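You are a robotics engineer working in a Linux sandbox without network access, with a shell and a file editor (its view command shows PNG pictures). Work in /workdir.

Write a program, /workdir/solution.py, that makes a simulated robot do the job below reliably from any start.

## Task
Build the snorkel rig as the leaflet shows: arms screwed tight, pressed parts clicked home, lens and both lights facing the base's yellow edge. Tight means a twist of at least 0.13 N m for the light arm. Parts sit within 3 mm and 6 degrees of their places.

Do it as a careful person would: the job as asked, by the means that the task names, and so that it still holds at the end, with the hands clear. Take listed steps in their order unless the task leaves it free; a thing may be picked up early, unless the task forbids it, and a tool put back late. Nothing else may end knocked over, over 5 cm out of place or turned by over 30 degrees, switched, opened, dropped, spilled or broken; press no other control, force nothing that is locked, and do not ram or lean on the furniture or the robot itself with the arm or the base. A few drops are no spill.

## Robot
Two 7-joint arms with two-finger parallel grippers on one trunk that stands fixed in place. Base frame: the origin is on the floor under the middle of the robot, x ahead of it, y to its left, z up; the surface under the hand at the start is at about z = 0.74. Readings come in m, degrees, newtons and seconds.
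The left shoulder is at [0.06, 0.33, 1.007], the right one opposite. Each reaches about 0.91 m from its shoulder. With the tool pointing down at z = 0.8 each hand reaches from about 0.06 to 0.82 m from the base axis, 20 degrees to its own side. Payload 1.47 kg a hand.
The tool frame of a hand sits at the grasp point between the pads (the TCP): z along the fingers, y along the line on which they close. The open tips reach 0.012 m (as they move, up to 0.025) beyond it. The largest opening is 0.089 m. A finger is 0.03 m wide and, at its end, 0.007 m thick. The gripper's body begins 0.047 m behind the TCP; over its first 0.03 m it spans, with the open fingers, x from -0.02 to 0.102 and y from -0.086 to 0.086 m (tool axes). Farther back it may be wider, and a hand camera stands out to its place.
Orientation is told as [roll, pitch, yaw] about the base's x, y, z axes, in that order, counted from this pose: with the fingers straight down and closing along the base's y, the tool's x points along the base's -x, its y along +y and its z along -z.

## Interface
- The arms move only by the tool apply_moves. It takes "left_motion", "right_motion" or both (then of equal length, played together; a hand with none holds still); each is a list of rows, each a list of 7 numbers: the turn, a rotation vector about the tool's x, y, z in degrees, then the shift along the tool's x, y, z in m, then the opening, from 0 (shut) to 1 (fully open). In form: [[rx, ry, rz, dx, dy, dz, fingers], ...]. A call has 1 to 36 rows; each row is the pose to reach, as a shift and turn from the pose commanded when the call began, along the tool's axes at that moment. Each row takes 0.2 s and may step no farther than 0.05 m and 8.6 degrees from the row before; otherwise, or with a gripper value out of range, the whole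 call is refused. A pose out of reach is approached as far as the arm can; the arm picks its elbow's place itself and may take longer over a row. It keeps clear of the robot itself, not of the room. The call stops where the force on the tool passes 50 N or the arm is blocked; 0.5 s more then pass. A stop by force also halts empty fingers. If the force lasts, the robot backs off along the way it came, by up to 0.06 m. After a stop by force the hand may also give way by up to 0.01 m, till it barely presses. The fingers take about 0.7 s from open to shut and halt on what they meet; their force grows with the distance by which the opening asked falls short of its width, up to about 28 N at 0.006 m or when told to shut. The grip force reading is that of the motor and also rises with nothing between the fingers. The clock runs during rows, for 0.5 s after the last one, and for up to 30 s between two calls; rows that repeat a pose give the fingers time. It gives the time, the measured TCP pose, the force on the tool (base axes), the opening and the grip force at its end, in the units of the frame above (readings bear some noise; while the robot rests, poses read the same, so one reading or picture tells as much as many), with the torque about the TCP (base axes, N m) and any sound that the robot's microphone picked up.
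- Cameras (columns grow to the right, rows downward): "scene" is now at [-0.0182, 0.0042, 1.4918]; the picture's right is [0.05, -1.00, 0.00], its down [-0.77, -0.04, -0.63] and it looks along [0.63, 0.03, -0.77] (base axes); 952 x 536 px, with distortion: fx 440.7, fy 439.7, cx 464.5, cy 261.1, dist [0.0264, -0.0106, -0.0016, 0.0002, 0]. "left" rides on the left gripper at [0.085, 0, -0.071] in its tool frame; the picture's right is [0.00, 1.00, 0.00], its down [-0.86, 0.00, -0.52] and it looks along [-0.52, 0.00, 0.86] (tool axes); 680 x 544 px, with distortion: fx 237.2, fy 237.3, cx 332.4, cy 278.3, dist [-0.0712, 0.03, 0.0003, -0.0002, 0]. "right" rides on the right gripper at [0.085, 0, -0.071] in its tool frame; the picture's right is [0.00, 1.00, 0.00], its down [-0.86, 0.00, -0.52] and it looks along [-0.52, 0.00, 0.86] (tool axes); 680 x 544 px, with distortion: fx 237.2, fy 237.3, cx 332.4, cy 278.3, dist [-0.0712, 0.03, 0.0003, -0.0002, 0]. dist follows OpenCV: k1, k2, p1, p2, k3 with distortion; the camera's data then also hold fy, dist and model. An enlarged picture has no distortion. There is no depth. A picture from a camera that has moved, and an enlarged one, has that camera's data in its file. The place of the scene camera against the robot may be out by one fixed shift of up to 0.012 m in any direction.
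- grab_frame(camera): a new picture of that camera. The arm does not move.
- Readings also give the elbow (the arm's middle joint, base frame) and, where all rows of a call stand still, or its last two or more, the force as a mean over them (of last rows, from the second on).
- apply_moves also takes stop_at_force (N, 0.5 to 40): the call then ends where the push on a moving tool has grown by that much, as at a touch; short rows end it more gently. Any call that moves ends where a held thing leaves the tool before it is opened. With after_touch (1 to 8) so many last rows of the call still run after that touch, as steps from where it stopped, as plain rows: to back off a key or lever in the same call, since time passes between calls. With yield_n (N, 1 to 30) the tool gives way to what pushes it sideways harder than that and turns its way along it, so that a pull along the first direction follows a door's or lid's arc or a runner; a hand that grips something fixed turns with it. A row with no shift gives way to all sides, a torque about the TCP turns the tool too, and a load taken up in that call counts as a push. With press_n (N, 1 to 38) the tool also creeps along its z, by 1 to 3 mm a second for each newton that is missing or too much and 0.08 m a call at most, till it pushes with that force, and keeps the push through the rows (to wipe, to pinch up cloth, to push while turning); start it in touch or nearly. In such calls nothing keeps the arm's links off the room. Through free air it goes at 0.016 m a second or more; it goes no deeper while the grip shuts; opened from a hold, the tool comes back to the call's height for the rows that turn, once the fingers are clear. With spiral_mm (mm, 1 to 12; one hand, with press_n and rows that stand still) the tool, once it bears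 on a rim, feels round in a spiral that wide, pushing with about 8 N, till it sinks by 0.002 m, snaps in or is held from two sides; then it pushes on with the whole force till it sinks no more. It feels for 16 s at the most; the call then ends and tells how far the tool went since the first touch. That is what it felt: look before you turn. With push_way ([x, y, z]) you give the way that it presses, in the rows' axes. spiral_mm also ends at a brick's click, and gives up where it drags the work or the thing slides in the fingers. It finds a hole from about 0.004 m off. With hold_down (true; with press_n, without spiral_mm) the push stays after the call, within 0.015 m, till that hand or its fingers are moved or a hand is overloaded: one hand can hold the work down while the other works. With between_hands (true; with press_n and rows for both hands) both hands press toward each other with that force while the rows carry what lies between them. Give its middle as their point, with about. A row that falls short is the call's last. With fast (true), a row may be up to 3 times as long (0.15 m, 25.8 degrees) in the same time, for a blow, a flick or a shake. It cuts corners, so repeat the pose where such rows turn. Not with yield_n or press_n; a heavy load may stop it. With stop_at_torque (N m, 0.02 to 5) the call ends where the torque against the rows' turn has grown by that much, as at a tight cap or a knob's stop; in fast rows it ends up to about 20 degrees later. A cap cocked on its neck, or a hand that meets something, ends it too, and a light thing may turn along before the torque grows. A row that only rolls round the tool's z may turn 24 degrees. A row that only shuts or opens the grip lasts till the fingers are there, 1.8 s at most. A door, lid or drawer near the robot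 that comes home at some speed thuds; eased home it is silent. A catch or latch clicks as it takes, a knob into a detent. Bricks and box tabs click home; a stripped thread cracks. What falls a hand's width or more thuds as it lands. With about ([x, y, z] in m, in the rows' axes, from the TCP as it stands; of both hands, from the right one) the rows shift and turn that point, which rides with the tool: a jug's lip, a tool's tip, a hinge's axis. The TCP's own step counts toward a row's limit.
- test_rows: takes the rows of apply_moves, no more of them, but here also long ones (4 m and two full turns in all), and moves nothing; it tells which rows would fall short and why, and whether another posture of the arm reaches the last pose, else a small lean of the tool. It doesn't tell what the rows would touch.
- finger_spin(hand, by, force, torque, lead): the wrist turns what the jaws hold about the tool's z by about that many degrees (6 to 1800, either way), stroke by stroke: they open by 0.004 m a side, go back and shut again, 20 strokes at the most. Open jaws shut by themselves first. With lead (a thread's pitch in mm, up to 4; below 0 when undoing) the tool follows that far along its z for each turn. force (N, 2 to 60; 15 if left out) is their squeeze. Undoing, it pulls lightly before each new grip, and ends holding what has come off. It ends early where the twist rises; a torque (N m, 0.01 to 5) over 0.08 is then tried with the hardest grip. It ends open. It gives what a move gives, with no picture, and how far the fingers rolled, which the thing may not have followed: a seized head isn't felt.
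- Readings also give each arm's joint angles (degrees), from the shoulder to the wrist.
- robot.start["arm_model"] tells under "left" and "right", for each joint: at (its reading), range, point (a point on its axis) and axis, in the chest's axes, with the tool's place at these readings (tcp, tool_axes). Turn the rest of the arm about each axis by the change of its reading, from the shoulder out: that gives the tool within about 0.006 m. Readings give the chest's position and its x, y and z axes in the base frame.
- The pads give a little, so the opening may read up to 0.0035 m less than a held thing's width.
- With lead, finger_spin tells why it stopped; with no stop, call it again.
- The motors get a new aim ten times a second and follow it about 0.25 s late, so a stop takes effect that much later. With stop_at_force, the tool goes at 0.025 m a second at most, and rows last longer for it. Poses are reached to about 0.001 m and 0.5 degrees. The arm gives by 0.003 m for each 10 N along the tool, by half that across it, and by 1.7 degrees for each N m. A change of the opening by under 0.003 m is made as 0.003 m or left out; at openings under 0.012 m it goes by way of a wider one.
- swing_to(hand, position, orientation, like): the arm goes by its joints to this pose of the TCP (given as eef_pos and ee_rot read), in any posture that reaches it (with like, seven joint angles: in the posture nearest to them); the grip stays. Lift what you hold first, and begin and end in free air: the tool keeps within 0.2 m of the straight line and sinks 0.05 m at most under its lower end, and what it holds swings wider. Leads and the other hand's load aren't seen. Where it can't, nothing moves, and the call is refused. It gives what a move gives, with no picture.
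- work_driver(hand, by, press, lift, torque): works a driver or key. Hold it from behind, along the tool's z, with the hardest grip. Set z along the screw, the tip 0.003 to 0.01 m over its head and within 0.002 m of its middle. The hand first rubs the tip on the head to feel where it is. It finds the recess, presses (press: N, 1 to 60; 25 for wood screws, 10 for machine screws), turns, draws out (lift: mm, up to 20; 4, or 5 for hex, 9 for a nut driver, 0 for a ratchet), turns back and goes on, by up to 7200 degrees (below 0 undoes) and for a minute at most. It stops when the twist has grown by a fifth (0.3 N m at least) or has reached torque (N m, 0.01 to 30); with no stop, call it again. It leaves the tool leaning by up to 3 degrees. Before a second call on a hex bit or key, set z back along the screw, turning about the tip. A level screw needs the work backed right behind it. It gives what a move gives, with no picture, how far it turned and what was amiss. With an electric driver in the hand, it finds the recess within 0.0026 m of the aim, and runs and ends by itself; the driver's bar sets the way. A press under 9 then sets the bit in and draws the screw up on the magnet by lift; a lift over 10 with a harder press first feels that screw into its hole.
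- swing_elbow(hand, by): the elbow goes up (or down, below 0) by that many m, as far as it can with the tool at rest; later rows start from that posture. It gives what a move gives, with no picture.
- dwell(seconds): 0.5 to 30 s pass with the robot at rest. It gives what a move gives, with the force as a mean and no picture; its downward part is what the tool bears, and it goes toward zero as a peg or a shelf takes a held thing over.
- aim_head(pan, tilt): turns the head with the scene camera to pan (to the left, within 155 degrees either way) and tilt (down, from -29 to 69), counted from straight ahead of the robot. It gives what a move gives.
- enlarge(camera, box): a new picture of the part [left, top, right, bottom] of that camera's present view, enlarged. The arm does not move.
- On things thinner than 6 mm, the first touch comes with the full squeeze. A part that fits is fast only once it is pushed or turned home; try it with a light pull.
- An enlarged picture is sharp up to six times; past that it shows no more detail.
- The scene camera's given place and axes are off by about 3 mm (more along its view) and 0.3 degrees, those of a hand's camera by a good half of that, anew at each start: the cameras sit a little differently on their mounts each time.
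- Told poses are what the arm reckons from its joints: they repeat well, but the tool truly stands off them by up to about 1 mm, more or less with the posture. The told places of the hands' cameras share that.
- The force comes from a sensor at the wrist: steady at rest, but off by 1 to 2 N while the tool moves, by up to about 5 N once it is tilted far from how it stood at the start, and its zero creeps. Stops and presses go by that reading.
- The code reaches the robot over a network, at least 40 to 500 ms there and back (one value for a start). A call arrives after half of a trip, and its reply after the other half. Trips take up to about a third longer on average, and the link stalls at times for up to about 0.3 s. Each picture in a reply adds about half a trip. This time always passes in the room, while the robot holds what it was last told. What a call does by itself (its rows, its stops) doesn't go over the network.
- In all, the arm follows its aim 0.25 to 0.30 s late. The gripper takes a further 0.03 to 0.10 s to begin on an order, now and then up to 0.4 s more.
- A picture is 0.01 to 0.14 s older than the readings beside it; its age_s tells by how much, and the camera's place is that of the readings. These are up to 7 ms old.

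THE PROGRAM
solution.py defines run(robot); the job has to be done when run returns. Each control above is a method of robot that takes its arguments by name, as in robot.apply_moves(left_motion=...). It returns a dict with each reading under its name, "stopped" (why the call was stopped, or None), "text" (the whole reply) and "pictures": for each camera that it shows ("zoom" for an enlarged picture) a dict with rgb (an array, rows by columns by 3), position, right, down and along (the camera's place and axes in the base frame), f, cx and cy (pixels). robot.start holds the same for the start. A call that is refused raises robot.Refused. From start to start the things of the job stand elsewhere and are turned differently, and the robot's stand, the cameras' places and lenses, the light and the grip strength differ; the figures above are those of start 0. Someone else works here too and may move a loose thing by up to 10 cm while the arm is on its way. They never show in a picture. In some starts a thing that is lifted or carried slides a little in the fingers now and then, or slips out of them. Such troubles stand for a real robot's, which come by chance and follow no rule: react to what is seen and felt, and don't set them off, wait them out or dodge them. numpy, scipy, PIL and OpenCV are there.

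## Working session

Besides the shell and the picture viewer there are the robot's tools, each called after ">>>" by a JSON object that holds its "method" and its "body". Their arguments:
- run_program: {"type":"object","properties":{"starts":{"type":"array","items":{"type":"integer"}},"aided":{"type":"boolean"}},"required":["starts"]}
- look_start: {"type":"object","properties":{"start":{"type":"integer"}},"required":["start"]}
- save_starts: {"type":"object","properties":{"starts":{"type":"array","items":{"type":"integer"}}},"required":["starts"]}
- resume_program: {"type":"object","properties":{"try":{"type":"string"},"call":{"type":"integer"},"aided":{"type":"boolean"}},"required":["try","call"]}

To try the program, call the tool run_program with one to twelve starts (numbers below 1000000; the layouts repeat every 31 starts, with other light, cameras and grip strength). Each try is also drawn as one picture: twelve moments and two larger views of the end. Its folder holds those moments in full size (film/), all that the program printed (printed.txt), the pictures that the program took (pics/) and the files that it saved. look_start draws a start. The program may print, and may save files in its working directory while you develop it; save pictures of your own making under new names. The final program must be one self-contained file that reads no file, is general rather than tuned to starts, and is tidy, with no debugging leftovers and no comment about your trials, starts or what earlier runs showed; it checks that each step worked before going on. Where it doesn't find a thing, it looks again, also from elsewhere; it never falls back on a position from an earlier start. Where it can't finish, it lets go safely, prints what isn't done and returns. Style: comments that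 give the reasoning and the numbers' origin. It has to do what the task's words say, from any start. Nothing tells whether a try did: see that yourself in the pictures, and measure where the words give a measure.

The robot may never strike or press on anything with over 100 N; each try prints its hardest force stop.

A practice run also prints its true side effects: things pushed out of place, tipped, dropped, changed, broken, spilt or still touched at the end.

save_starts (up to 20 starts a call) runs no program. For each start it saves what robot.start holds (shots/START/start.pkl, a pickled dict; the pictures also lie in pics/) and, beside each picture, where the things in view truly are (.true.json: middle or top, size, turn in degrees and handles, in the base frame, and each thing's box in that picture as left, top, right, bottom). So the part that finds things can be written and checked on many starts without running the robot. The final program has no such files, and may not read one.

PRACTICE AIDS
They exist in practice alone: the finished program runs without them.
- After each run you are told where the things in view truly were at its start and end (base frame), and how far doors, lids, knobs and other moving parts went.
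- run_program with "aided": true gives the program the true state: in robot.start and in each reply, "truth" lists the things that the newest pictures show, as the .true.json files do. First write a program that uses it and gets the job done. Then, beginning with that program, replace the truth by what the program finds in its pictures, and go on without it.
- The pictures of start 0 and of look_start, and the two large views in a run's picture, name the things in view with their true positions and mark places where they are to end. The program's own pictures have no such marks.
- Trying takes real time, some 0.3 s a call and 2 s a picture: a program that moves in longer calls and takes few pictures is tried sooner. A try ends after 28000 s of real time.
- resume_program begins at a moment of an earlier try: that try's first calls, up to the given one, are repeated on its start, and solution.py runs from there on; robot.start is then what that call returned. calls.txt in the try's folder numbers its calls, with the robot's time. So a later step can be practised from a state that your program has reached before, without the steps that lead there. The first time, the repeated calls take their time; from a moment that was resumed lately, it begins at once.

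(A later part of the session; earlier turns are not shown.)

```bash
cd /workdir && cat src/20_fit.py src/25_find.py src/28_bench.py
```

```text
# ----------------------------------------------------------------------------------------------
# Pictures, and fitting a shape's edges to them
# ----------------------------------------------------------------------------------------------

def sample(image, uv):
    """Bilinear values of an image at an (..., 2) array of pixel places."""
    flat = np.asarray(uv, np.float32).reshape(-1, 2)
    n = len(flat)
    padded = np.zeros((max(1, -(-n // 1024)) * 1024, 2), np.float32)
    padded[:n] = flat
    values = cv2.remap(image, padded.reshape(-1, 1024, 2), None, cv2.INTER_LINEAR, borderMode=cv2.BORDER_REPLICATE)
    return values.reshape(len(padded), *image.shape[2:])[:n].reshape(*np.shape(uv)[:-1], *image.shape[2:])


class View:
    """One picture with its camera. mount is the camera's true pose in its told one."""

    def __init__(self, picture, mount=None, blockers=()):
        self.rgb = np.ascontiguousarray(picture["rgb"])
        self.size = np.array(self.rgb.shape[1::-1])
        axes = np.array([picture["right"], picture["down"], picture["along"]], float).T
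        self.told = pose(picture["position"], Rotation.from_matrix(axes).as_matrix())
        self.focal = np.array([picture["f"], picture.get("fy", picture["f"])], float)
        self.centre = np.array([picture["cx"], picture["cy"]], float)
        self.dist = np.array(picture["dist"], float) if picture.get("dist") is not None else None
        self.blockers = list(blockers)
        self.remount(np.eye(4) if mount is None else mount)
        # Edges are measured as ratios of brightness, so that they count alike in light and shade;
        # the offset keeps the grain in black places from passing for edges.
        self.log = cv2.GaussianBlur(np.log(self.rgb.astype(np.float32) + 20), (0, 0), 0.8)

    def remount(self, mount):
        self.pose = self.told @ mount
        self.eye = self.pose[:3, 3]

    def depth(self, points):
        return (points - self.eye) @ self.pose[:3, 2]

    def project(self, points):
        local = (points - self.eye) @ self.pose[:3, :3]
        xy = local[..., :2] / np.maximum(local[..., 2:], 1e-3)
        if self.dist is not None:
            k1, k2, p1, p2, k3 = self.dist
            x, y = xy[..., 0], xy[..., 1]
            r2 = x * x + y * y
            k = 1 + r2 * (k1 + np.minimum(r2, 4) * (k2 + r2 * k3))
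            xy = np.stack([x * k + 2 * p1 * x * y + p2 * (r2 + 2 * x * x),
                           y * k + p1 * (r2 + 2 * y * y) + 2 * p2 * x * y], -1)
        return xy * self.focal + self.centre

    def on_level(self, uv, z):
        """Where the rays through these pixels meet the level plane at height z."""
        xy = (np.asarray(uv, float).reshape(-1, 2) - self.centre) / self.focal
        if self.dist is not None:
            xy = cv2.undistortPoints(xy[:, None], np.eye(3), self.dist)[:, 0]
        ray = np.c_[xy, np.ones(len(xy))] @ self.pose[:3, :3].T
        return self.eye + ray * ((z - self.eye[2]) / np.minimum(ray[:, 2:], -1e-3))

    def inside(self, uv, margin=2):
        return ((uv > margin) & (uv < self.size - 1 - margin)).all(-1)

    def shows(self, points, others=()):
        """Which points are in the frame and behind neither the hand nor the other things."""
        shown = self.inside(self.project(points)) & (self.depth(points) > 0.02)
        shown[shown] = ~hidden_by([*self.blockers, *others], points[shown], self.eye)
        return shown

    def metres_per_pixel(self, point):
        return np.linalg.norm(point - self.eye) / self.focal[0] * (self.depth(point) / np.linalg.norm(point - self.eye))

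    def edges_of(self, shape, T, others=()):
        """The shape's edge samples in sight: points, tangents, weights and outward ways (base frame)."""
        points, along, weight, out = shape.seen_edges(carry(inverse(T), self.eye))
        points, along, out = carry(T, points), along @ T[:3, :3].T, out @ T[:3, :3].T
        # An edge seen end-on is too short in the picture to be measured.
        weight = weight * (1 - (along * unit(self.eye - points)).sum(1) ** 2)
        keep = self.shows(points, others) & (weight > 0.03)
        return points[keep], along[keep], weight[keep], out[keep]

    def measure(self, points, along, reach):
        """Looks across each edge sample, reach metres to either side, for the edge in the picture.

        Gives the way across (base frame), how far along it the edge lies, and how clear it is (0..1).
        """
        across = unit(np.cross(along, points - self.eye))
        uv = self.project(points)
        tangent = unit(self.project(points + along * 1e-4) - uv)
        normal = np.c_[-tangent[:, 1], tangent[:, 0]]
        gain = ((self.project(points + across * 1e-4) - uv) * normal).sum(1) / 1e-4
        across, gain = across * np.sign(gain)[:, None], np.abs(gain)
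        span = max(reach * np.median(gain), 2.0)
        stride = max(1.0, span / 14)
        steps = np.arange(-int(span / stride) - 2, int(span / stride) + 3) * stride
        line = uv[:, None] + steps[None, :, None] * normal[:, None]
        profile = sum(sample(self.log, line + k * tangent[:, None]) for k in (-3, -1.5, 0, 1.5, 3)) / 5
        slope = np.linalg.norm(profile[:, 2:] - profile[:, :-2], axis=2) * self.inside(line[:, 1:-1], 1)
        left, mid, right = slope[:, :-2], slope[:, 1:-1], slope[:, 2:]
        # 0.05 is above the grain and the soft rim of a shadow; past about 0.3 an edge is as sure as can be.
        clear = np.where((mid >= left) & (mid > right) & (mid > 0.05), mid / (mid + 0.15), 0)
        best = (clear * np.exp(-(steps[2:-2] / span) ** 2)).argmax(1)
        left, mid, right, clear = (a[np.arange(len(best)), best] for a in (left, mid, right, clear))
        offset = steps[2:-2][best] + stride * 0.5 * (left - right) / np.minimum(left - 2 * mid + right, -1e-6)
        return across, np.where(clear > 0, offset / gain, 0), clear


def nudged(T, delta, about):
    """T turned by delta[:3] (a rotation vector) about a point and shifted by delta[3:]."""
    R = Rotation.from_rotvec(delta[:3]).as_matrix()
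    return pose(about + R @ (T[:3, 3] - about) + delta[3:], R @ T[:3, :3])


def offset_from(T, prior, about):
    """The delta with which nudged takes prior to T."""
    step = T @ inverse(prior)
    return np.r_[Rotation.from_matrix(step[:3, :3]).as_rotvec(), carry(step, about) - about]


def stiffness(degrees, millimetres, axes=np.eye(3)):
    """What is known beforehand about a pose: its spreads about and along three axes, as a weight matrix."""
    spread = np.r_[np.radians(np.broadcast_to(degrees, 3)), np.broadcast_to(millimetres, 3) * MM]
    frame = np.kron(np.eye(2), axes)
    return frame @ np.diag(spread ** -2.0) @ frame.T


def edge_rows(view, things, reach, about, others=()):
    """Least-squares rows for a common small move of some (shape, pose) pairs, from one view."""
    found = [view.edges_of(shape, T, [*others, *things[:i], *things[i + 1:]]) for i, (shape, T) in enumerate(things)]
    points, along, weight, _ = (np.concatenate(column) for column in zip(*found))
    if len(points) < 6:
        return np.zeros((0, 6)), np.zeros(0), np.zeros(0), np.zeros(0)
    across, miss, clear = view.measure(points, along, reach)
    noise = max(0.1 * MM, 0.4 * view.metres_per_pixel(points.mean(0)))
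    # Errors along one edge go together, so a view counts as some 40 readings however many samples it has.
    worth = weight * min(1.0, 40 / weight.sum()) / noise ** 2
    return np.c_[np.cross(points - about, across), across], miss, worth, clear


def robust_step(J, miss, worth, reach, known, drift):
    """Least squares with a prior, in which edges that miss by much of the reach soon stop counting."""
    delta = np.zeros(J.shape[1])
    for _ in range(4):
        w = worth / (1 + ((miss - J @ delta) / (0.35 * reach)) ** 2) ** 2
        delta = np.linalg.solve(J.T @ (J * w[:, None]) + known, J.T @ (w * miss) - known @ drift)
    return delta


def fit(views, things, known, reach=3 * MM, others=(), prior=None):
    """Moves the (shape, pose) pairs as one body till their edges lie on those in the views.

    Gives the first one's pose and the share of the edges in sight that were met.
    """
    shape, T = things[0]
    prior = T if prior is None else prior
    riders = [(s, inverse(T) @ P) for s, P in things]
    about = carry(prior, shape.middle)
    finest = max(0.5 * MM, 1.5 * min(view.metres_per_pixel(about) for view in views))
    met = 0.0
    for reach in [*np.geomspace(max(reach, finest), finest, 5), finest]:
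        rows = [edge_rows(view, [(s, T @ P) for s, P in riders], reach, about, others) for view in views]
        J, miss, worth, clear = (np.concatenate(column) for column in zip(*rows))
        if len(miss) == 0:
            return T, 0.0
        delta = robust_step(J, miss, worth * clear, reach, known, offset_from(T, prior, about))
        T = nudged(T, delta, about)
        met = np.average((clear > 0) * np.exp(-((miss - J @ delta) / (0.7 * finest)) ** 2), weights=worth)
    return T, met
# ----------------------------------------------------------------------------------------------
# Finding things in a picture
# ----------------------------------------------------------------------------------------------

TABLE_Z = 0.74
EDGE_WAYS = 8


def soft_range(values, low, high, softness):
    return np.clip(np.minimum(values - low, high - values) / softness + 1, 0, 1)


def level_grid(x, y, step, z=TABLE_Z):
    return np.stack(np.meshgrid(np.arange(*x, step), np.arange(*y, step), [z], indexing="ij"), -1)[:, :, 0]


def table_colour(view):
    """The table's colour in this camera, from the brighter half of what lies in front of the robot."""
    points = level_grid((0.33, 0.75), (-0.45, 0.45), 0.01).reshape(-1, 3)
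    rgb = sample(view.rgb, view.project(points[view.shows(points)])).astype(float)
    rgb = rgb[(rgb[:, 1] > 0.93 * rgb[:, 0]) & (rgb[:, 1] > 1.08 * rgb[:, 2]) & (rgb[:, 1] < 1.2 * rgb[:, 0])]
    return np.median(rgb[rgb[:, 1] >= np.median(rgb[:, 1])], axis=0)


class Finder:
    """Colour and edge maps of one view, and the search for a kind of thing in them."""

    def __init__(self, view, table_rgb, centre, grain=2 * MM):
        """The maps are as coarse as grain at the centre; the edge fit then uses every pixel."""
        self.view = view
        self.scale = min(1.0, view.metres_per_pixel(centre) / grain)
        self.pixel = view.metres_per_pixel(centre) / self.scale
        rgb = cv2.resize(view.rgb, None, fx=self.scale, fy=self.scale, interpolation=cv2.INTER_AREA)
        rgb = cv2.GaussianBlur(rgb * (TABLE_RGB / table_rgb).astype(np.float32), (0, 0), 0.6)
        self.size = np.array(rgb.shape[1::-1])

        # The lamps differ in tint, so the table's own tint is followed from place to place.
        log = np.log(rgb + 6) - np.log(TABLE_RGB + 6).astype(np.float32)
        tint, drift = log - log[..., 1:2], np.zeros(3, np.float32)
        lit = soft_range(log[..., 1], -1.3, 0.35, 0.15)
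        for tolerance in (0.09, 0.06, 0.05):
            weight = (lit * np.exp(-(np.linalg.norm(tint - drift, axis=2) / tolerance) ** 2))[..., None]
            box = (2 * int(0.1 / self.pixel) + 1,) * 2
            drift = cv2.blur(tint * weight, box) / (cv2.blur(weight, box)[..., None] + 0.08)
        self.table = lit * soft_range(np.linalg.norm(tint - drift, axis=2), 0, 0.045, 0.03)

        hue, saturation, value = cv2.split(cv2.cvtColor(np.clip(rgb * np.exp(-drift) / 255, 0, 1), cv2.COLOR_RGB2HSV))
        maps = [soft_range(wrapped(hue - h), -spread, spread, 6) * soft_range(saturation, *s, 0.1)
                * soft_range(value, *v, 0.08) * (1 - self.table) for h, spread, s, v in COLOURS.values()]
        dx, dy = (cv2.Sobel(np.log(rgb + 20), cv2.CV_32F, *way) / 4 for way in ((1, 0), (0, 1)))
        strength = np.sqrt((dx * dx + dy * dy).sum(2)) + 1e-6
        clear = np.clip((strength - 0.06) / 0.15, 0, 1)
        for angle in np.arange(EDGE_WAYS) * np.pi / EDGE_WAYS:
            square = np.linalg.norm(dx * np.cos(angle) + dy * np.sin(angle), axis=2) / strength
            maps.append(cv2.GaussianBlur(clear * square ** 6, (0, 0), 0.8) * 1.2)
        self.maps = np.array(maps, np.float32)

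    def place(self, points):
        return (self.view.project(points) + 0.5) * self.scale - 0.5

    def outline(self, things, grow=0):
        """The pixels that these (shape, pose) pairs cover."""
        mask = np.zeros(self.size[::-1], np.uint8)
        for shape, T in things:
            points = carry(T, shape.rims[:, :3])
            ahead = self.view.depth(points) > 0.02
            uv = np.clip(self.place(points), -3000, 3000).round().astype(np.int32)
            for n in np.unique(shape.rims[ahead, 14]):
                cv2.fillConvexPoly(mask, cv2.convexHull(uv[ahead & (shape.rims[:, 14] == n)]), 1)
        return cv2.dilate(mask, np.ones((2 * grow + 1,) * 2, np.uint8)) > 0

    def rivals(self, kind, known):
        """The pixels of known things that could be taken for this kind."""
        index, grey = COLOUR_INDEX[kind.colour], COLOURS[kind.colour][1] == 180
        alike = [(shape, T) for shape, T in known if index in shape.colours or shape.top > 0.2
                 or grey and COLOUR_INDEX["wood"] not in shape.colours]
        return self.outline([*alike, *self.view.blockers])

    def seeds(self, kind, rivals, rim):
        """Places on the table round which the kind's colour gathers, the likeliest first."""
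        top = np.zeros(self.size[::-1], np.uint8)
        border = np.vstack([np.linspace(a, b, 40) for a, b in zip(rim, np.roll(rim, 1, 0))])
        cv2.fillConvexPoly(top, cv2.convexHull(np.clip(self.place(np.c_[border, np.full(len(border), TABLE_Z)]), -3000, 3000).astype(np.int32)), 1)
        colour = self.maps[COLOUR_INDEX[kind.colour]] * cv2.erode(top * ~rivals, np.ones((5, 5)))
        density = cv2.GaussianBlur(colour, (0, 0), min(0.3 * kind.shape.radius, 0.04) / self.pixel)
        v, u = np.nonzero((density == cv2.dilate(density, np.ones((15, 15)))) & (density > 0.04))
        uv = (np.c_[u, v][np.argsort(-density[v, u])] + 0.5) / self.scale - 0.5
        return self.view.on_level(uv, TABLE_Z + kind.shape.middle[2]) if len(uv) else []

    def sweep(self, kind, poses, radius, rivals=False):
        """Slides each pose over the table by up to radius; gives (score, pose) of each one's best place."""
        maps = np.where(rivals, np.minimum(self.maps, 0.35), self.maps)
        step = max(1.5 * self.pixel, radius / 16)
        shifts = level_grid(*[(-step * (radius // step), radius + 1e-6)] * 2, step, 0).reshape(-1, 3)
        shifts = shifts[np.linalg.norm(shifts, axis=1) <= radius]
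        results = []
        for T in poses:
            eye = carry(inverse(T), self.view.eye)
            edge, along, weight, _ = kind.rough.seen_edges(eye)
            skin, colour, facing = kind.rough.seen_skin(eye)
            points = carry(T, np.vstack([skin, edge]))
            uv = self.place(points)
            tangent = self.place(carry(T, edge + along * MM)) - uv[len(skin):]
            way = np.round(np.arctan2(tangent[:, 0], -tangent[:, 1]) * EDGE_WAYS / np.pi).astype(int) % EDGE_WAYS
            layer = np.r_[colour, len(COLOURS) + way]
            weight = weight * np.linalg.norm(tangent, axis=1)
            share = np.r_[0.45 * facing / facing.sum(), 0.55 * weight / weight.sum()]
            # Over so short a slide each sample's place in the picture moves as good as linearly.
            moves = [(self.place(points + way * 0.01) - uv) / 0.01 for way in (X, Y)]
            u, v = (np.clip(uv[:, i] + shifts[:, :1] * moves[0][:, i] + shifts[:, 1:2] * moves[1][:, i] + 0.5,
                            0, self.size[i] - 1).astype(int) for i in (0, 1))
            score = maps[layer, v, u] @ share
            results.append((score.max(), shifted(T, shifts[score.argmax()])))
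        return results

    def colours_at(self, points, colours):
        u, v = np.clip(self.place(points).round().astype(int), 0, self.size - 1).T
        return self.maps[colours, v, u]

    def score(self, kind, T, known):
        """How well the picture bears out the kind at this pose (0..1), and how much of it is in sight."""
        skin, colour, facing = kind.rough.seen_skin(carry(inverse(T), self.view.eye))
        skin = carry(T, skin)
        shown = self.view.shows(skin, known)
        points, along, weight, out = self.view.edges_of(kind.shape, T, known)
        if not shown.any() or len(points) < 6:
            return 0.0, 0.0
        filled = np.average(self.colours_at(skin[shown], colour[shown]), weights=facing[shown])
        tolerance = max(0.8 * MM, 1.5 * self.view.metres_per_pixel(points[0]))
        _, miss, clear = self.view.measure(points, along, 1.5 * tolerance)
        met = np.average((clear > 0) * np.exp(-(miss / tolerance) ** 2), weights=weight)
        # A wrong guess inside a larger patch gives itself away by the colour that runs on past its outline.
        beyond = (points + 2.5 * self.pixel * out)[out.any(1)]
        free = ~hidden_by([(kind.shape, T), *known], beyond + 0.2 * unit(beyond - self.view.eye), self.view.eye)
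        spill = self.colours_at(beyond[free], COLOUR_INDEX[kind.colour]).sum() / max(len(beyond), 1)
        return np.sqrt(met * filled) * (1 - spill), facing[shown].sum() / facing.sum()

    def search(self, kind, poses, radius, known, spread, rivals=False, keep=3):
        """The few most different good poses near these, each fitted to the edges."""
        picks = []
        for _, T in sorted(self.sweep(kind, poses, radius, rivals), key=lambda result: -result[0]):
            if len(picks) < keep and all(angle_between(T, other) > 20 for other in picks):
                picks.append(T)
        return [fit([self.view], [(kind.shape, T)], spread, 5 * MM, known)[0] for T in picks]
# ----------------------------------------------------------------------------------------------
# What is known of the table and the things on it
# ----------------------------------------------------------------------------------------------

FOUND = 0.5  # the score from which a thing counts as seen; wrong things score under 0.4, right ones over 0.6
FURNITURE = ("leaflet", "board", "stand", "rest")
ON_TABLE = stiffness((0.3, 0.3, 5), (6, 6, 0.3))
ASKEW = stiffness(8, (6, 6, 0.3))


class Thing:
    """A thing of the kit: loose at a pose, mounted at a seat (a pose on the base), or neither:
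    then it is in a hand or not found."""

    def __init__(self, kind, base=None):
        self.kind, self.base = kind, base
        self.loose = self.seat = None

    @property
    def pose(self):
        return self.loose if self.seat is None or self.base.pose is None else self.base.pose @ self.seat

    @property
    def body(self):
        return self.kind.shape, self.pose

    @property
    def middle(self):
        return carry(self.pose, self.kind.shape.middle)


class Bench:
    def __init__(self):
        self.base = Thing(KINDS["base"])
        self.things = [self.base] + [Thing(kind, self.base) for kind in KINDS.values() if kind.name != "base"
                                     for _ in range(kind.count)]
        self.rim = None

    def all(self, *names):
        return [thing for thing in self.things if thing.kind.name in names]

    def placed(self, *without):
        return [thing for thing in self.things if thing.pose is not None and thing not in without]

    def bodies(self, *without):
        return [thing.body for thing in self.placed(*without)]

    def inland(self, points):
        """How far inside the table's rim each point lies."""
        return np.array([cv2.pointPolygonTest(self.rim, (float(p[0]), float(p[1])), True) for p in points])

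    def cloud(self, *without):
        """Points on all that a hand could hit, the wall behind the table included."""
        ends = self.rim[np.argsort(self.rim[:, 0])[2:]]
        wall = [(*xy, z) for xy in np.linspace(*ends, 40) for z in np.arange(TABLE_Z, 1.3, 0.04)]
        return np.vstack([wall, *(carry(thing.pose, thing.kind.cloud) for thing in self.placed(*without))])

    def free_spots(self, *without, count=6):
        """Places with room to put a part down, near the robot where both hands get at them."""
        spots = level_grid((0.3, 0.62), (-0.5, 0.5), 0.02).reshape(-1, 3)
        room = cKDTree(self.cloud(*without)[:, :2]).query(spots[:, :2])[0]
        room = np.minimum(room, self.inland(spots))
        merit = np.where(room > 0.05, np.minimum(room, 0.11) - 0.15 * np.hypot(spots[:, 0] - 0.4, 0.5 * spots[:, 1]), -np.inf)
        picks = []
        while len(picks) < count and np.isfinite(merit.max()):
            picks.append(spots[merit.argmax()])
            merit[np.linalg.norm(spots - picks[-1], axis=1) < 0.1] = -np.inf
        return picks

    def find_table(self, finder):
        """Takes the table's rim, and the leaflet from the wide patch of table that it hides."""
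        step = 5 * MM
        grid = level_grid((0.1, 1.25), (-0.85, 0.85), step)
        uv = finder.place(grid)
        bare = (sample(finder.table, uv) > 0.5) & finder.view.inside(finder.view.project(grid))

        def largest(mask, rows, columns):
            mask = cv2.morphologyEx(mask.astype(np.uint8), cv2.MORPH_OPEN, np.ones((rows, columns), np.uint8))
            _, labels, stats, _ = cv2.connectedComponentsWithStats(mask, connectivity=4)
            return labels == 1 + stats[1:, 4].argmax() if len(stats) > 1 else mask > 0
        top = largest(bare, 5, 5)
        self.rim = cv2.boxPoints(cv2.minAreaRect(grid[top][:, :2].astype(np.float32)))
        within = (self.inland(grid.reshape(-1, 3)) > 0.02).reshape(bare.shape)
        patch = grid[largest(within & ~bare, 13, 61)]
        if len(patch):
            leaflet, = self.all("leaflet")
            foot = patch[patch[:, 0] < patch[:, 0].min() + 0.05]
            place = np.array([foot[:, 0].min() + 0.08, foot[:, 1].mean()])
            poses = [leaflet.kind.lying(turn(UP, yaw - 90) @ leaflet.kind.usual[0], *place, TABLE_Z) for yaw in range(-20, 21)]
            leaflet.loose = max(finder.sweep(leaflet.kind, poses, 0.04), key=lambda result: result[0])[1]

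    def settled(self, kind, T, eye):
        """T slid along the line of sight till the thing rests on the table or on a wooden holder."""
        if kind.name in FURNITURE or kind.name == "base" or kind.raised and lean_of(T) < 20:
            return T
        way = eye - carry(T, kind.shape.middle)
        way /= way[2]
        T = shifted(T, way * (TABLE_Z - carry(T, kind.rough.hull)[:, 2].min()))
        holders = [thing.body for thing in self.all("board", "stand", "rest", "base") if thing.pose is not None]
        for _ in range(16):
            if all(shape.gap(carry(inverse(P) @ T, kind.rough.hull)).min() > -1.5 * MM for shape, P in holders):
                break
            T = shifted(T, way * MM)
        return T

    def clashes(self, kind, T):
        """Whether the kind at this pose would sit deep inside something else that is known."""
        points = carry(T, kind.rough.patches[:, :3])
        return any(thing.kind.colour != "wood" and (thing.kind.shape.gap(carry(inverse(thing.pose), points)) < 0).mean() > 0.04
                   or thing.kind is kind and np.linalg.norm(thing.middle - carry(T, kind.shape.middle)) < 0.02
                   for thing in self.placed())

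    def update(self, finder, skip=()):
        """Seeks all that is missing. The surest finds are taken first, as they explain rival patches away."""
        missing = lambda: [thing for kind in KINDS for thing in self.all(kind)
                           if thing.pose is None and thing not in skip and kind != "leaflet"]
        new, tried = missing(), {}
        for least, fallen, width in ((0.7, False, 0.6), (0.6, False, 0.6), (0.6, True, 0.6), (FOUND, True, 0.6), (FOUND, False, 1.0)):
            for thing in missing():
                kind, known = thing.kind, self.bodies()
                rivals = finder.rivals(kind, known)
                ways = [(kind.usual, kind.raised, ASKEW if kind.name in ("light", "bar") else ON_TABLE)]
                ways += [(kind.fallen, 0.0, ASKEW)] * bool(fallen and kind.fallen)
                best = (least, None)
                for place, (rotations, raised, spread) in itertools.product(finder.seeds(kind, rivals, self.rim)[:5], ways):
                    key = (kind.name, rotations is kind.usual, width, *np.round(place[:2] / 0.01))
                    if key not in tried:
                        poses = kind.all_yaws(rotations, place, TABLE_Z + raised)
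                        tried[key] = finder.search(kind, poses, max(0.02, width * kind.shape.radius), known, spread, rivals)
                    for T in tried[key]:
                        score, in_sight = finder.score(kind, T, known)
                        if score * min(1.0, in_sight / 0.5) > best[0] and not self.clashes(kind, T):
                            best = (score * min(1.0, in_sight / 0.5), T)
                    if best[0] > 0.8:
                        break
                thing.score, thing.loose = best
        for thing in new:
            if thing.loose is not None:
                thing.loose = self.settled(thing.kind, thing.loose, finder.view.eye)
```

```bash
cd /workdir && cat src/29_camera.py src/30_hand.py src/40_plan.py
```

```text
# ----------------------------------------------------------------------------------------------
# The cameras
# ----------------------------------------------------------------------------------------------

class Camera:
    """The head's camera, or the one that rides on a hand."""

    def __init__(self, robot, name, hand=None):
        self.robot, self.name, self.hand = robot, name, hand
        self.whole = View(robot.start["pictures"][name])
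        self.table_rgb = table_colour(self.whole)
        self.mount = np.eye(4)
        if hand:
            self.on_tool = inverse(hand.pose) @ self.whole.told

    def refresh(self):
        self.whole = View(self.robot.grab_frame(camera=self.name)["pictures"][self.name])

    def box(self, points):
        """The frame-shaped part of the picture that holds these points, for an enlargement of up to 5."""
        if self.hand:
            self.whole.told = self.hand.pose @ self.on_tool
        self.whole.remount(self.mount)
        uv = np.clip(self.whole.project(points), 0, self.whole.size)
        half = np.clip((np.ptp(uv, axis=0) / self.whole.size).max(), 0.2, 1) * self.whole.size / 2
        middle = np.clip((uv.min(0) + uv.max(0)) / 2, half, self.whole.size - half)
        return np.r_[middle - half, middle + half]

    def enlarged(self, box):
        return self.robot.enlarge(camera=self.name, box=[int(round(b)) for b in box])["pictures"]["zoom"]

    def view(self, picture):
        fingers = [(gripper_shape(round(self.hand.opening / MM), True), self.hand.pose)] if self.hand else []
        return View(picture, self.mount, fingers)

    def look(self, points, margin=0.0):
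        """An enlarged view of these points and so much round them."""
        return self.view(self.enlarged(self.box(np.vstack([points + way * margin for way in (X, Y, -X, -Y)]))))

    def panorama(self, points, tiles=2):
        """One view of these points at a finer grain than a single picture has, joined from several."""
        box = self.box(points).reshape(2, 2)
        cuts = np.linspace(*box, tiles + 1)
        overlap = 0.03 * (box[1] - box[0])
        pictures = [self.enlarged(np.clip([[cuts[i, 0], cuts[j, 1]] - overlap, [cuts[i + 1, 0], cuts[j + 1, 1]] + overlap],
                                          0, self.whole.size).ravel()) for i in range(tiles) for j in range(tiles)]
        f = np.mean([p["f"] for p in pictures])
        corners = np.array([(np.array(corner) - (p["cx"], p["cy"])) / p["f"]
                            for p in pictures for corner in ((0, 0), p["rgb"].shape[1::-1])]) * f
        centre, size = -corners.min(0), tuple(int(n) for n in np.ptp(corners, axis=0))
        rgb = np.zeros((*size[::-1], 3), np.uint8)
        for p in pictures:
            k = f / p["f"]
            warp = np.array([[k, 0, centre[0] - k * p["cx"]], [0, k, centre[1] - k * p["cy"]]])
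            cv2.warpAffine(np.ascontiguousarray(p["rgb"]), warp, size, rgb, cv2.INTER_LINEAR, cv2.BORDER_TRANSPARENT)
        return self.view(dict(pictures[0], rgb=rgb, f=f, fy=f, cx=centre[0], cy=centre[1]))

    def calibrate(self, sightings, doubt):
        """Finds how the camera truly sits, from (view, thing, others) sightings; it refines the things' poses too.

        doubt gives the stiffness of the mount and that of the things.
        """
        things = list({id(thing): thing for _, thing, _ in sightings}.values())
        priors = [thing.pose for thing in things]
        known = block_diag(doubt[0], *[doubt[1]] * len(things))
        for reach in np.array([6, 4, 3, 2, 1.5, 1, 0.7, 0.7]) * MM:
            rows = []
            for view, thing, others in sightings:
                view.remount(self.mount)
                n = things.index(thing)
                about = carry(priors[n], thing.kind.shape.middle)
                J, miss, worth, clear = edge_rows(view, [thing.body], reach, about, others)
                across, axes = J[:, 3:], view.pose[:3, :3]
                full = np.zeros((len(J), len(known)))
                full[:, :6] = -np.c_[(J[:, :3] + np.cross(about - view.eye, across)) @ axes, across @ axes]
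                full[:, 6 + 6 * n:12 + 6 * n] = J
                rows.append((full, miss, worth * clear))
            J, miss, worth = (np.concatenate(column) for column in zip(*rows))
            abouts = [carry(prior, thing.kind.shape.middle) for prior, thing in zip(priors, things)]
            drift = np.concatenate([offset_from(self.mount, np.eye(4), np.zeros(3)),
                                    *(offset_from(t.pose, prior, about) for t, prior, about in zip(things, priors, abouts))])
            delta = robust_step(J, miss, worth, reach, known, drift).reshape(-1, 6)
            self.mount = self.mount @ nudged(np.eye(4), delta[0], np.zeros(3))
            for thing, step, about in zip(things, delta[1:], abouts):
                thing.loose = nudged(thing.pose, step, about)
        for view, _, _ in sightings:
            view.remount(self.mount)
# ----------------------------------------------------------------------------------------------
# The hands
# ----------------------------------------------------------------------------------------------

HANGING = np.diag([-1.0, 1.0, -1.0])  # the tool's axes at roll = pitch = yaw = 0
WIDEST = 0.089
MOST_ROWS = 36


def tool_axes(yaw, lean=(0.0, 0.0)):
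    """The tool turned by yaw about the vertical, then leaned by a level rotation vector (degrees)."""
    return Rotation.from_rotvec([*lean, 0], degrees=True).as_matrix() @ turn(UP, yaw) @ HANGING


def yaw_and_lean(T):
    axis = np.cross(-UP, T[:3, 2])
    lean = unit(axis) * np.degrees(np.arctan2(np.linalg.norm(axis), -T[2, 2]))
    return yaw_of(Rotation.from_rotvec(-lean, degrees=True).as_matrix() @ T[:3, :3] @ HANGING), lean[:2]


class Hand:
    """One arm with its gripper: keeps the readings and turns wanted poses into rows."""

    def __init__(self, robot, name):
        self.robot, self.name = robot, name
        self.side = 1 if name == "left" else -1
        self.shoulder = np.array([0.06, 0.33 * self.side, 1.007])
        self.read(robot.start)
        self.aim = self.pose
        self.fingers = 1.0
        self.held = self.hold = None  # the thing in the jaws, and its pose in the tool's frame
        self.width = self.firmness = None  # of that grasp
        # Out to its own side, where neither the hand nor the arm hides the table from the head.
        self.home = pose((0.26, 0.5 * self.side, 1.1), tool_axes(180 + 40 * self.side))
        self.camera = Camera(robot, name, self)

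    def read(self, reply):
        self.reply = reply
        value = lambda key: np.array(reply[f"{self.name}_{key}"], float)
        axes = Rotation.from_euler("xyz", value("ee_rot"), degrees=True).as_matrix() @ HANGING
        self.pose = pose(value("eef_pos"), axes)
        self.force, self.torque = value("wrist_force"), value("wrist_torque")
        self.opening, self.joints = float(value("opening")), value("joint angles")
        return reply

    def wrist(self, tcp, along):
        """Where the forearm ends: 0.247 m up the tool and 0.076 m aside, by robot.start["arm_model"]."""
        axle = tcp - 0.247 * along
        inward = self.shoulder - axle
        return axle + 0.076 * unit(inward - along * (inward * along).sum(-1, keepdims=True))

    def effort(self, T, slack=0.0, rolls=True):
        """How awkward tool poses are for this arm: about 0 at ease, 1 near a limit, infinite beyond.

        Upper arm and forearm make 0.648 m; the last joint ends with the camera toward the forearm.
        """
        tcp, along, camera = T[..., :3, 3], T[..., :3, 2], T[..., :3, 0]
        arm = self.wrist(tcp, along) - self.shoulder
        stretch, arm = np.linalg.norm(arm, axis=-1), unit(arm)
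        bend = (arm * along).sum(-1)
        roll = np.degrees(np.arccos(np.clip((unit(arm - along * bend[..., None]) * camera).sum(-1), -1, 1))) * rolls
        beyond = (stretch > 0.638 + slack) | (stretch < 0.17 - slack) | (bend < -0.75) | (roll > 150)
        return np.where(beyond, np.inf, np.maximum(0, (stretch - 0.54) / 0.09) ** 2 + (roll / 150) ** 4 + 0.1 * roll / 150)

    def bearing(self, position):
        return np.degrees(np.arctan2(position[1] - self.shoulder[1], position[0] - self.shoulder[0]))

    def roll(self, T):
        """The wrist's turn for a pose, 0 with the camera straight away from the shoulder.

        The last joint ends at 175 degrees either way, so no move may take this through 180.
        """
        return wrapped(yaw_and_lean(T)[0] - self.bearing(T[:3, 3]) - 180)

    def present_roll(self):
        roll = self.roll(self.aim)
        return roll - 360 * np.round((roll - self.side * self.joints[6]) / 360)

    def steps(self, poses, metres=0.048, degrees=8.0):
        """Poses a row apart along straight lines from the present aim through these poses."""
        here, roll, out = self.aim, self.present_roll(), []
        for there in poses:
            lean, next_lean = yaw_and_lean(here)[1], yaw_and_lean(there)[1]
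            next_roll = self.roll(there)
            if abs(wrapped(next_roll - roll)) < 25 and abs(roll + wrapped(next_roll - roll)) < 205:
                next_roll = roll + wrapped(next_roll - roll)
            yaw = roll + self.bearing(here[:3, 3]) + 180
            spin = next_roll + self.bearing(there[:3, 3]) + 180 - yaw
            swing = abs(spin) + np.linalg.norm(next_lean - lean)
            n = int(np.ceil(max(distance(here, there) / metres, swing / degrees, 1)))
            out += [pose(here[:3, 3] + (there[:3, 3] - here[:3, 3]) * t, tool_axes(yaw + spin * t, lean + (next_lean - lean) * t))
                    for t in np.arange(1, n + 1) / n]
            here, roll = there, next_roll
        return out

    def rows(self, poses):
        moves = [inverse(self.aim) @ T for T in poses]
        return [[*map(float, Rotation.from_matrix(M[:3, :3]).as_rotvec(degrees=True)), *map(float, M[:3, 3]), self.fingers]
                for M in moves]

    def play(self, poses, **options):
        """Plays poses as rows; gives why the arm stopped, or None."""
        for i in range(0, len(poses), MOST_ROWS):
            chunk = poses[i:i + MOST_ROWS]
            reply = self.read(self.robot.apply_moves(**{f"{self.name}_motion": self.rows(chunk)}, **options))
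            follows = not reply["stopped"] and "press_n" not in options and distance(chunk[-1], self.pose) < 0.012
            self.aim = chunk[-1] if follows else self.pose
            if reply["stopped"]:
                return reply["stopped"]
        return None

    def move(self, *poses, metres=0.048, **options):
        return self.play(self.steps(poses, metres), **options)

    def settle(self, T):
        """Goes to T and takes out the half millimetre by which the arm sticks short of its aim."""
        self.move(T, metres=0.015)
        for _ in range(3):
            miss = T[:3, 3] - self.pose[:3, 3]
            if np.linalg.norm(miss[:2]) < 0.2 * MM or np.linalg.norm(miss) > 3 * MM:
                break
            self.play([shifted(self.aim, 0.8 * miss)])

    def set_opening(self, width):
        self.fingers = float(np.clip(width / WIDEST, 0, 1))
        return self.play([self.aim])

    def swing(self, T, like=None):
        angles = Rotation.from_matrix(T[:3, :3] @ HANGING).as_euler("xyz", degrees=True)
        extra = {} if like is None else {"like": [float(q) for q in like]}
        self.read(self.robot.swing_to(hand=self.name, position=T[:3, 3].tolist(), orientation=angles.tolist(), **extra))
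        self.aim = T if distance(T, self.pose) < 0.004 else self.pose
# ----------------------------------------------------------------------------------------------
# Planning: where a hand fits, by which way it gets there, and which grasps take a part home
# ----------------------------------------------------------------------------------------------

STEEPEST = 56  # degrees of lean; beyond it the wrist comes down among the things on the table
STANDOFF = 0.06  # a hand looks at a part from this far back along its fingers
LIFT = 0.035  # clears the holders' pegs and slot, and the things' own neighbours
JAW_ROOM = 0.018  # the jaws open this much wider than a part to come over it
RELEASE = 0.009  # and this much to let it go
RELAY_COST = 4.0  # of putting a part down and taking it anew, on the scale of Hand.effort


def clearance(hand, T, width, cloud, load=None):
    """The least gap, up to 30 mm, between the cloud or the table and a hand at T with its load."""
    most = 0.03
    local = carry(inverse(T), cloud)
    near = local[(np.abs(local - (0.03, 0, -0.14)) < (0.125, 0.13, 0.2)).all(1)]
    gripper = gripper_shape(round(min(width, WIDEST) / MM))
    gaps = [gripper.gap(near).min(initial=most), carry(T, gripper.hull)[:, 2].min() - TABLE_Z]
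    # The elbow rides above the line from the shoulder, so a 75 mm sleeve round that line holds the forearm.
    wrist = hand.wrist(T[:3, 3], T[:3, 2])
    way, high = hand.shoulder - wrist, cloud[cloud[:, 2] > min(wrist[2], hand.shoulder[2]) - 0.11] - wrist
    along = np.clip(high @ way / (way @ way), 0, 1)[:, None]
    gaps.append(np.linalg.norm(high - along * way, axis=1).min(initial=1.0) - 0.075)
    if load:
        shape, held = load
        local = carry(inverse(held), local)
        near = local[np.linalg.norm(local - shape.middle, axis=1) < shape.radius + most]
        gaps += [shape.gap(near).min(initial=most), carry(T @ held, shape.hull)[:, 2].min() - TABLE_Z]
    return min(gaps)


def backed(T, by):
    return T @ pose((0, 0, -by))


def find_way(hand, goal, width, cloud, load=None):
    """Poses, a row apart, that take a hand to the goal: by the lowest way that leaves 20 mm of room."""
    start = hand.aim

    def via(T, z, other=None):
        place = T[:3, 3] if other is None else other
        T = pose((*place[:2], max(z, T[2, 3])), T[:3, :3])
        for _ in range(30):
            if np.isfinite(hand.effort(T, rolls=False)):
                break
            T = shifted(T, 0.01 * unit((hand.shoulder - T[:3, 3]) * (1, 1, 0)))
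        return T

    def ways():
        yield [goal]
        heights = np.arange(min(start[2, 3], goal[2, 3]) + 0.03, 1.2, 0.04)
        for z in heights:
            yield [via(start, z), goal]
            yield [via(goal, z), goal]
            yield [via(start, z), via(goal, z), goal]
        for z, x, y in itertools.product(heights[::2], (0.32, 0.45), (0.2, 0.4, 0.0)):
            yield [via(start, z), via(goal, z, (x, hand.side * y)), via(goal, z), goal]

    ends = [min(0.02, clearance(hand, T, width, cloud, load) - MM) for T in (start, goal)]
    best = (-np.inf, None)
    for corners in ways():
        worst = np.inf
        for T in hand.steps(corners, 0.015, 6.0):
            # Near either end there can be no more room than the end itself has.
            asked = min(0.02, *(room + 0.25 * distance(T, end) for room, end in zip(ends, (start, goal))))
            gap = clearance(hand, T, width, cloud, load) if np.isfinite(hand.effort(T, 0.004, False)) else -1
            worst = min(worst, gap - asked if gap > min(asked, 4 * MM) else -np.inf)
            if worst <= best[0]:
                break
        if worst > best[0]:
            best = (worst, corners)
        if worst >= 0:
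            break
    return best[1] and hand.steps(best[1])


class Route:
    """The cheapest chain of grasps that takes a part from where it is to one of its seats.

    Each link is one hand with one grasp. Between links the part rests on a free spot of the table,
    which lets it change hands, come into easy reach or be turned over by up to twice STEEPEST.
    All poses are first costed by reach alone; only those on the best chain are checked for room,
    and the chain is sought anew till all of it has been checked.

    It gives hand, grasp (the tool in the part's frame), width, start (the part's pose, spun to
    suit), end (where that grasp takes it) and final (whether that is a seat).
    """

    def __init__(self, bench, hands, thing, seat, holder=None, barred=()):
        kind = self.kind = thing.kind
        self.hands, self.seat, self.cloud = hands, seat, bench.cloud(thing)
        grasps = ([(inverse(holder.hold), holder.width, holder.firmness)] if holder else []) + kind.grasps
        self.tools, self.widths, self.firmness = (np.array(column) for column in zip(*grasps))
        starts = [] if holder else [thing.pose @ spin for spin in kind.spins]
        seats = [seat.pose(bench) @ spin for spin in kind.spins] if seat else []
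        rests = [T for spot in bench.free_spots(thing) for T in kind.all_yaws(kind.stable, spot, TABLE_Z, 30)]
        groups = [[T @ spin for spin in kind.spins if abs((T @ spin)[2, 1]) < 0.1 or kind.period] for T in rests]
        self.poses = np.array([*starts, *seats, *itertools.chain(*groups)])
        self.first_seat, self.first_rest = len(starts), len(starts) + len(seats)
        self.node = np.repeat(np.arange(len(groups)), [len(group) for group in groups])
        self.cost = self.costs()
        self.checked = np.zeros(self.cost.shape, bool)
        for hand, T in barred:
            self.bar(hand, T)
        self.found = self.solve(holder)

    def costs(self):
        """cost[pose, hand, grasp] from lean, reach, the wrist's turn and the table alone."""
        cost = np.full((len(self.poses), len(self.hands), len(self.tools)), np.inf)
        p, g = np.nonzero(-self.poses[:, 2, :3] @ self.tools[:, :3, 2].T > np.cos(np.radians(STEEPEST)))
        tools = self.poses[p] @ self.tools[g]
        tips = tools[:, 2, 3] + tools[:, 2, 2] * tip_reach(self.widths[g])
        low = tips - 0.015 * np.abs(tools[:, 2, 0]) - (self.widths[g] / 2 + 0.012) * np.abs(tools[:, 2, 1])
        seated = (p >= self.first_seat) & (p < self.first_rest)
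        lean = np.degrees(np.arccos(np.clip(-tools[:, 2, 2], -1, 1)))
        easy = self.seat.lean if self.seat else 1
        # A shallow grip lets a part swivel; a leaning hand is worse at a seat than over the table.
        own = 0.008 / self.firmness[g] + (lean / np.where(seated, easy, 45)) ** 2
        own[(low < TABLE_Z + 1.2 * MM) | seated & ((lean > 1.8 * easy + 3) | (self.firmness[g] < 5 * MM))] = np.inf
        rise = np.where(seated, self.seat.travel + 0.02 if self.seat else 0, LIFT)
        for h, hand in enumerate(self.hands):
            raised = tools.copy()
            raised[:, 2, 3] += rise
            cost[p, h, g] = own + np.maximum(hand.effort(tools), hand.effort(raised))
        return cost

    def bar(self, hand, T):
        """Rules out tool poses close to one that failed."""
        tools = self.poses[:, None] @ self.tools
        close = (np.linalg.norm(tools[..., :3, 3] - T[:3, 3], axis=-1) < 0.03) \
            & ((tools[..., :3, :3] * T[:3, :3]).sum((-1, -2)) > 1 + 2 * np.cos(np.radians(22)))
        self.cost[:, self.hands.index(hand)][close] = np.inf

    def crowding(self, p, h, g):
        """What it costs that a hand has little room at this pose; infinite if it has none."""
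        hand, part, width = self.hands[h], self.poses[p], self.widths[g]
        T = part @ self.tools[g]
        own = carry(part, self.kind.cloud)
        if clearance(hand, T, width + RELEASE, own) < 0.5 * MM:
            return np.inf
        if self.first_seat <= p < self.first_rest:
            T = shifted(T, self.seat.short * UP)
            tests = [(T, width), (T, width + RELEASE), (backed(T, 0.03), width + RELEASE),
                     (shifted(T, self.seat.travel / 2 * UP), width)]
            least, ample = 1.2 * MM, 1.2 * MM
        else:
            if p >= self.first_rest and self.kind.rough.gap(carry(inverse(part), self.cloud)).min() < 0.02:
                return np.inf
            tests = [(backed(T, by), width + JAW_ROOM) for by in (0, 0.025, STANDOFF)] + [(shifted(T, LIFT * UP), width)]
            least, ample = 1.2 * MM, 8 * MM
        gap = np.inf
        for T, opening in tests:
            gap = min(gap, clearance(hand, T, opening, self.cloud))
            if gap < least:
                return np.inf
        return 1.5 * max(0.0, 1 - gap / ample)

    def chain(self, holder):
        """The best chain by the present costs, as (pose, hand, grasp) numbers for each taking and leaving."""
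        starts, seats, rests = np.split(self.cost, [self.first_seat, self.first_rest])
        bounds = np.flatnonzero(np.diff(self.node, prepend=-1))
        nodes = np.minimum.reduceat(rests, bounds) if len(rests) else rests
        taking = starts.min(0, initial=np.inf)
        if holder:
            taking[self.hands.index(holder), 0] = 0.0
        # leaving[k]: the cost from holding the part in some grasp on, with k more rests on the way.
        leaving, onward = [seats.min(0, initial=np.inf)], [None]
        for k in range(4):
            onward.append(RELAY_COST + (nodes + leaving[k]).min((1, 2)) if self.seat or k else np.zeros(len(nodes)))
            leaving.append((nodes + onward[-1][:, None, None]).min(0, initial=np.inf))
            totals = [(taking + cost).min() for cost in leaving]
            if min(totals) < RELAY_COST * (k + 2):
                break
        k = int(np.argmin(totals))
        if not np.isfinite(totals[k]):
            return None
        h, g = np.unravel_index((taking + leaving[k]).argmin(), taking.shape)
        links = [] if holder else [(starts[:, h, g].argmin(), h, g)]
        while k > 0:
            node = (nodes[:, h, g] + onward[k]).argmin()
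            rows = self.first_rest + np.flatnonzero(self.node == node)
            links.append((rows[self.cost[rows, h, g].argmin()], h, g))
            k -= 1
            if not self.seat and k == 0:
                return links
            h, g = np.unravel_index((nodes[node] + leaving[k]).argmin(), taking.shape)
            links.append((rows[self.cost[rows, h, g].argmin()], h, g))
        return [*links, (self.first_seat + seats[:, h, g].argmin(), h, g)]

    def solve(self, holder):
        while links := self.chain(holder):
            unchecked = [link for link in links if not self.checked[link]]
            for link in unchecked:
                self.cost[link] += self.crowding(*link)
                self.checked[link] = True
            if not unchecked:
                p, h, g = links[0 if holder else 1]
                self.hand, self.grasp, self.width, self.firm = self.hands[h], self.tools[g], self.widths[g], self.firmness[g]
                self.start, self.end, self.final = self.poses[links[0][0]], self.poses[p], p < self.first_rest
                self.links = links
                return True
        return False
```

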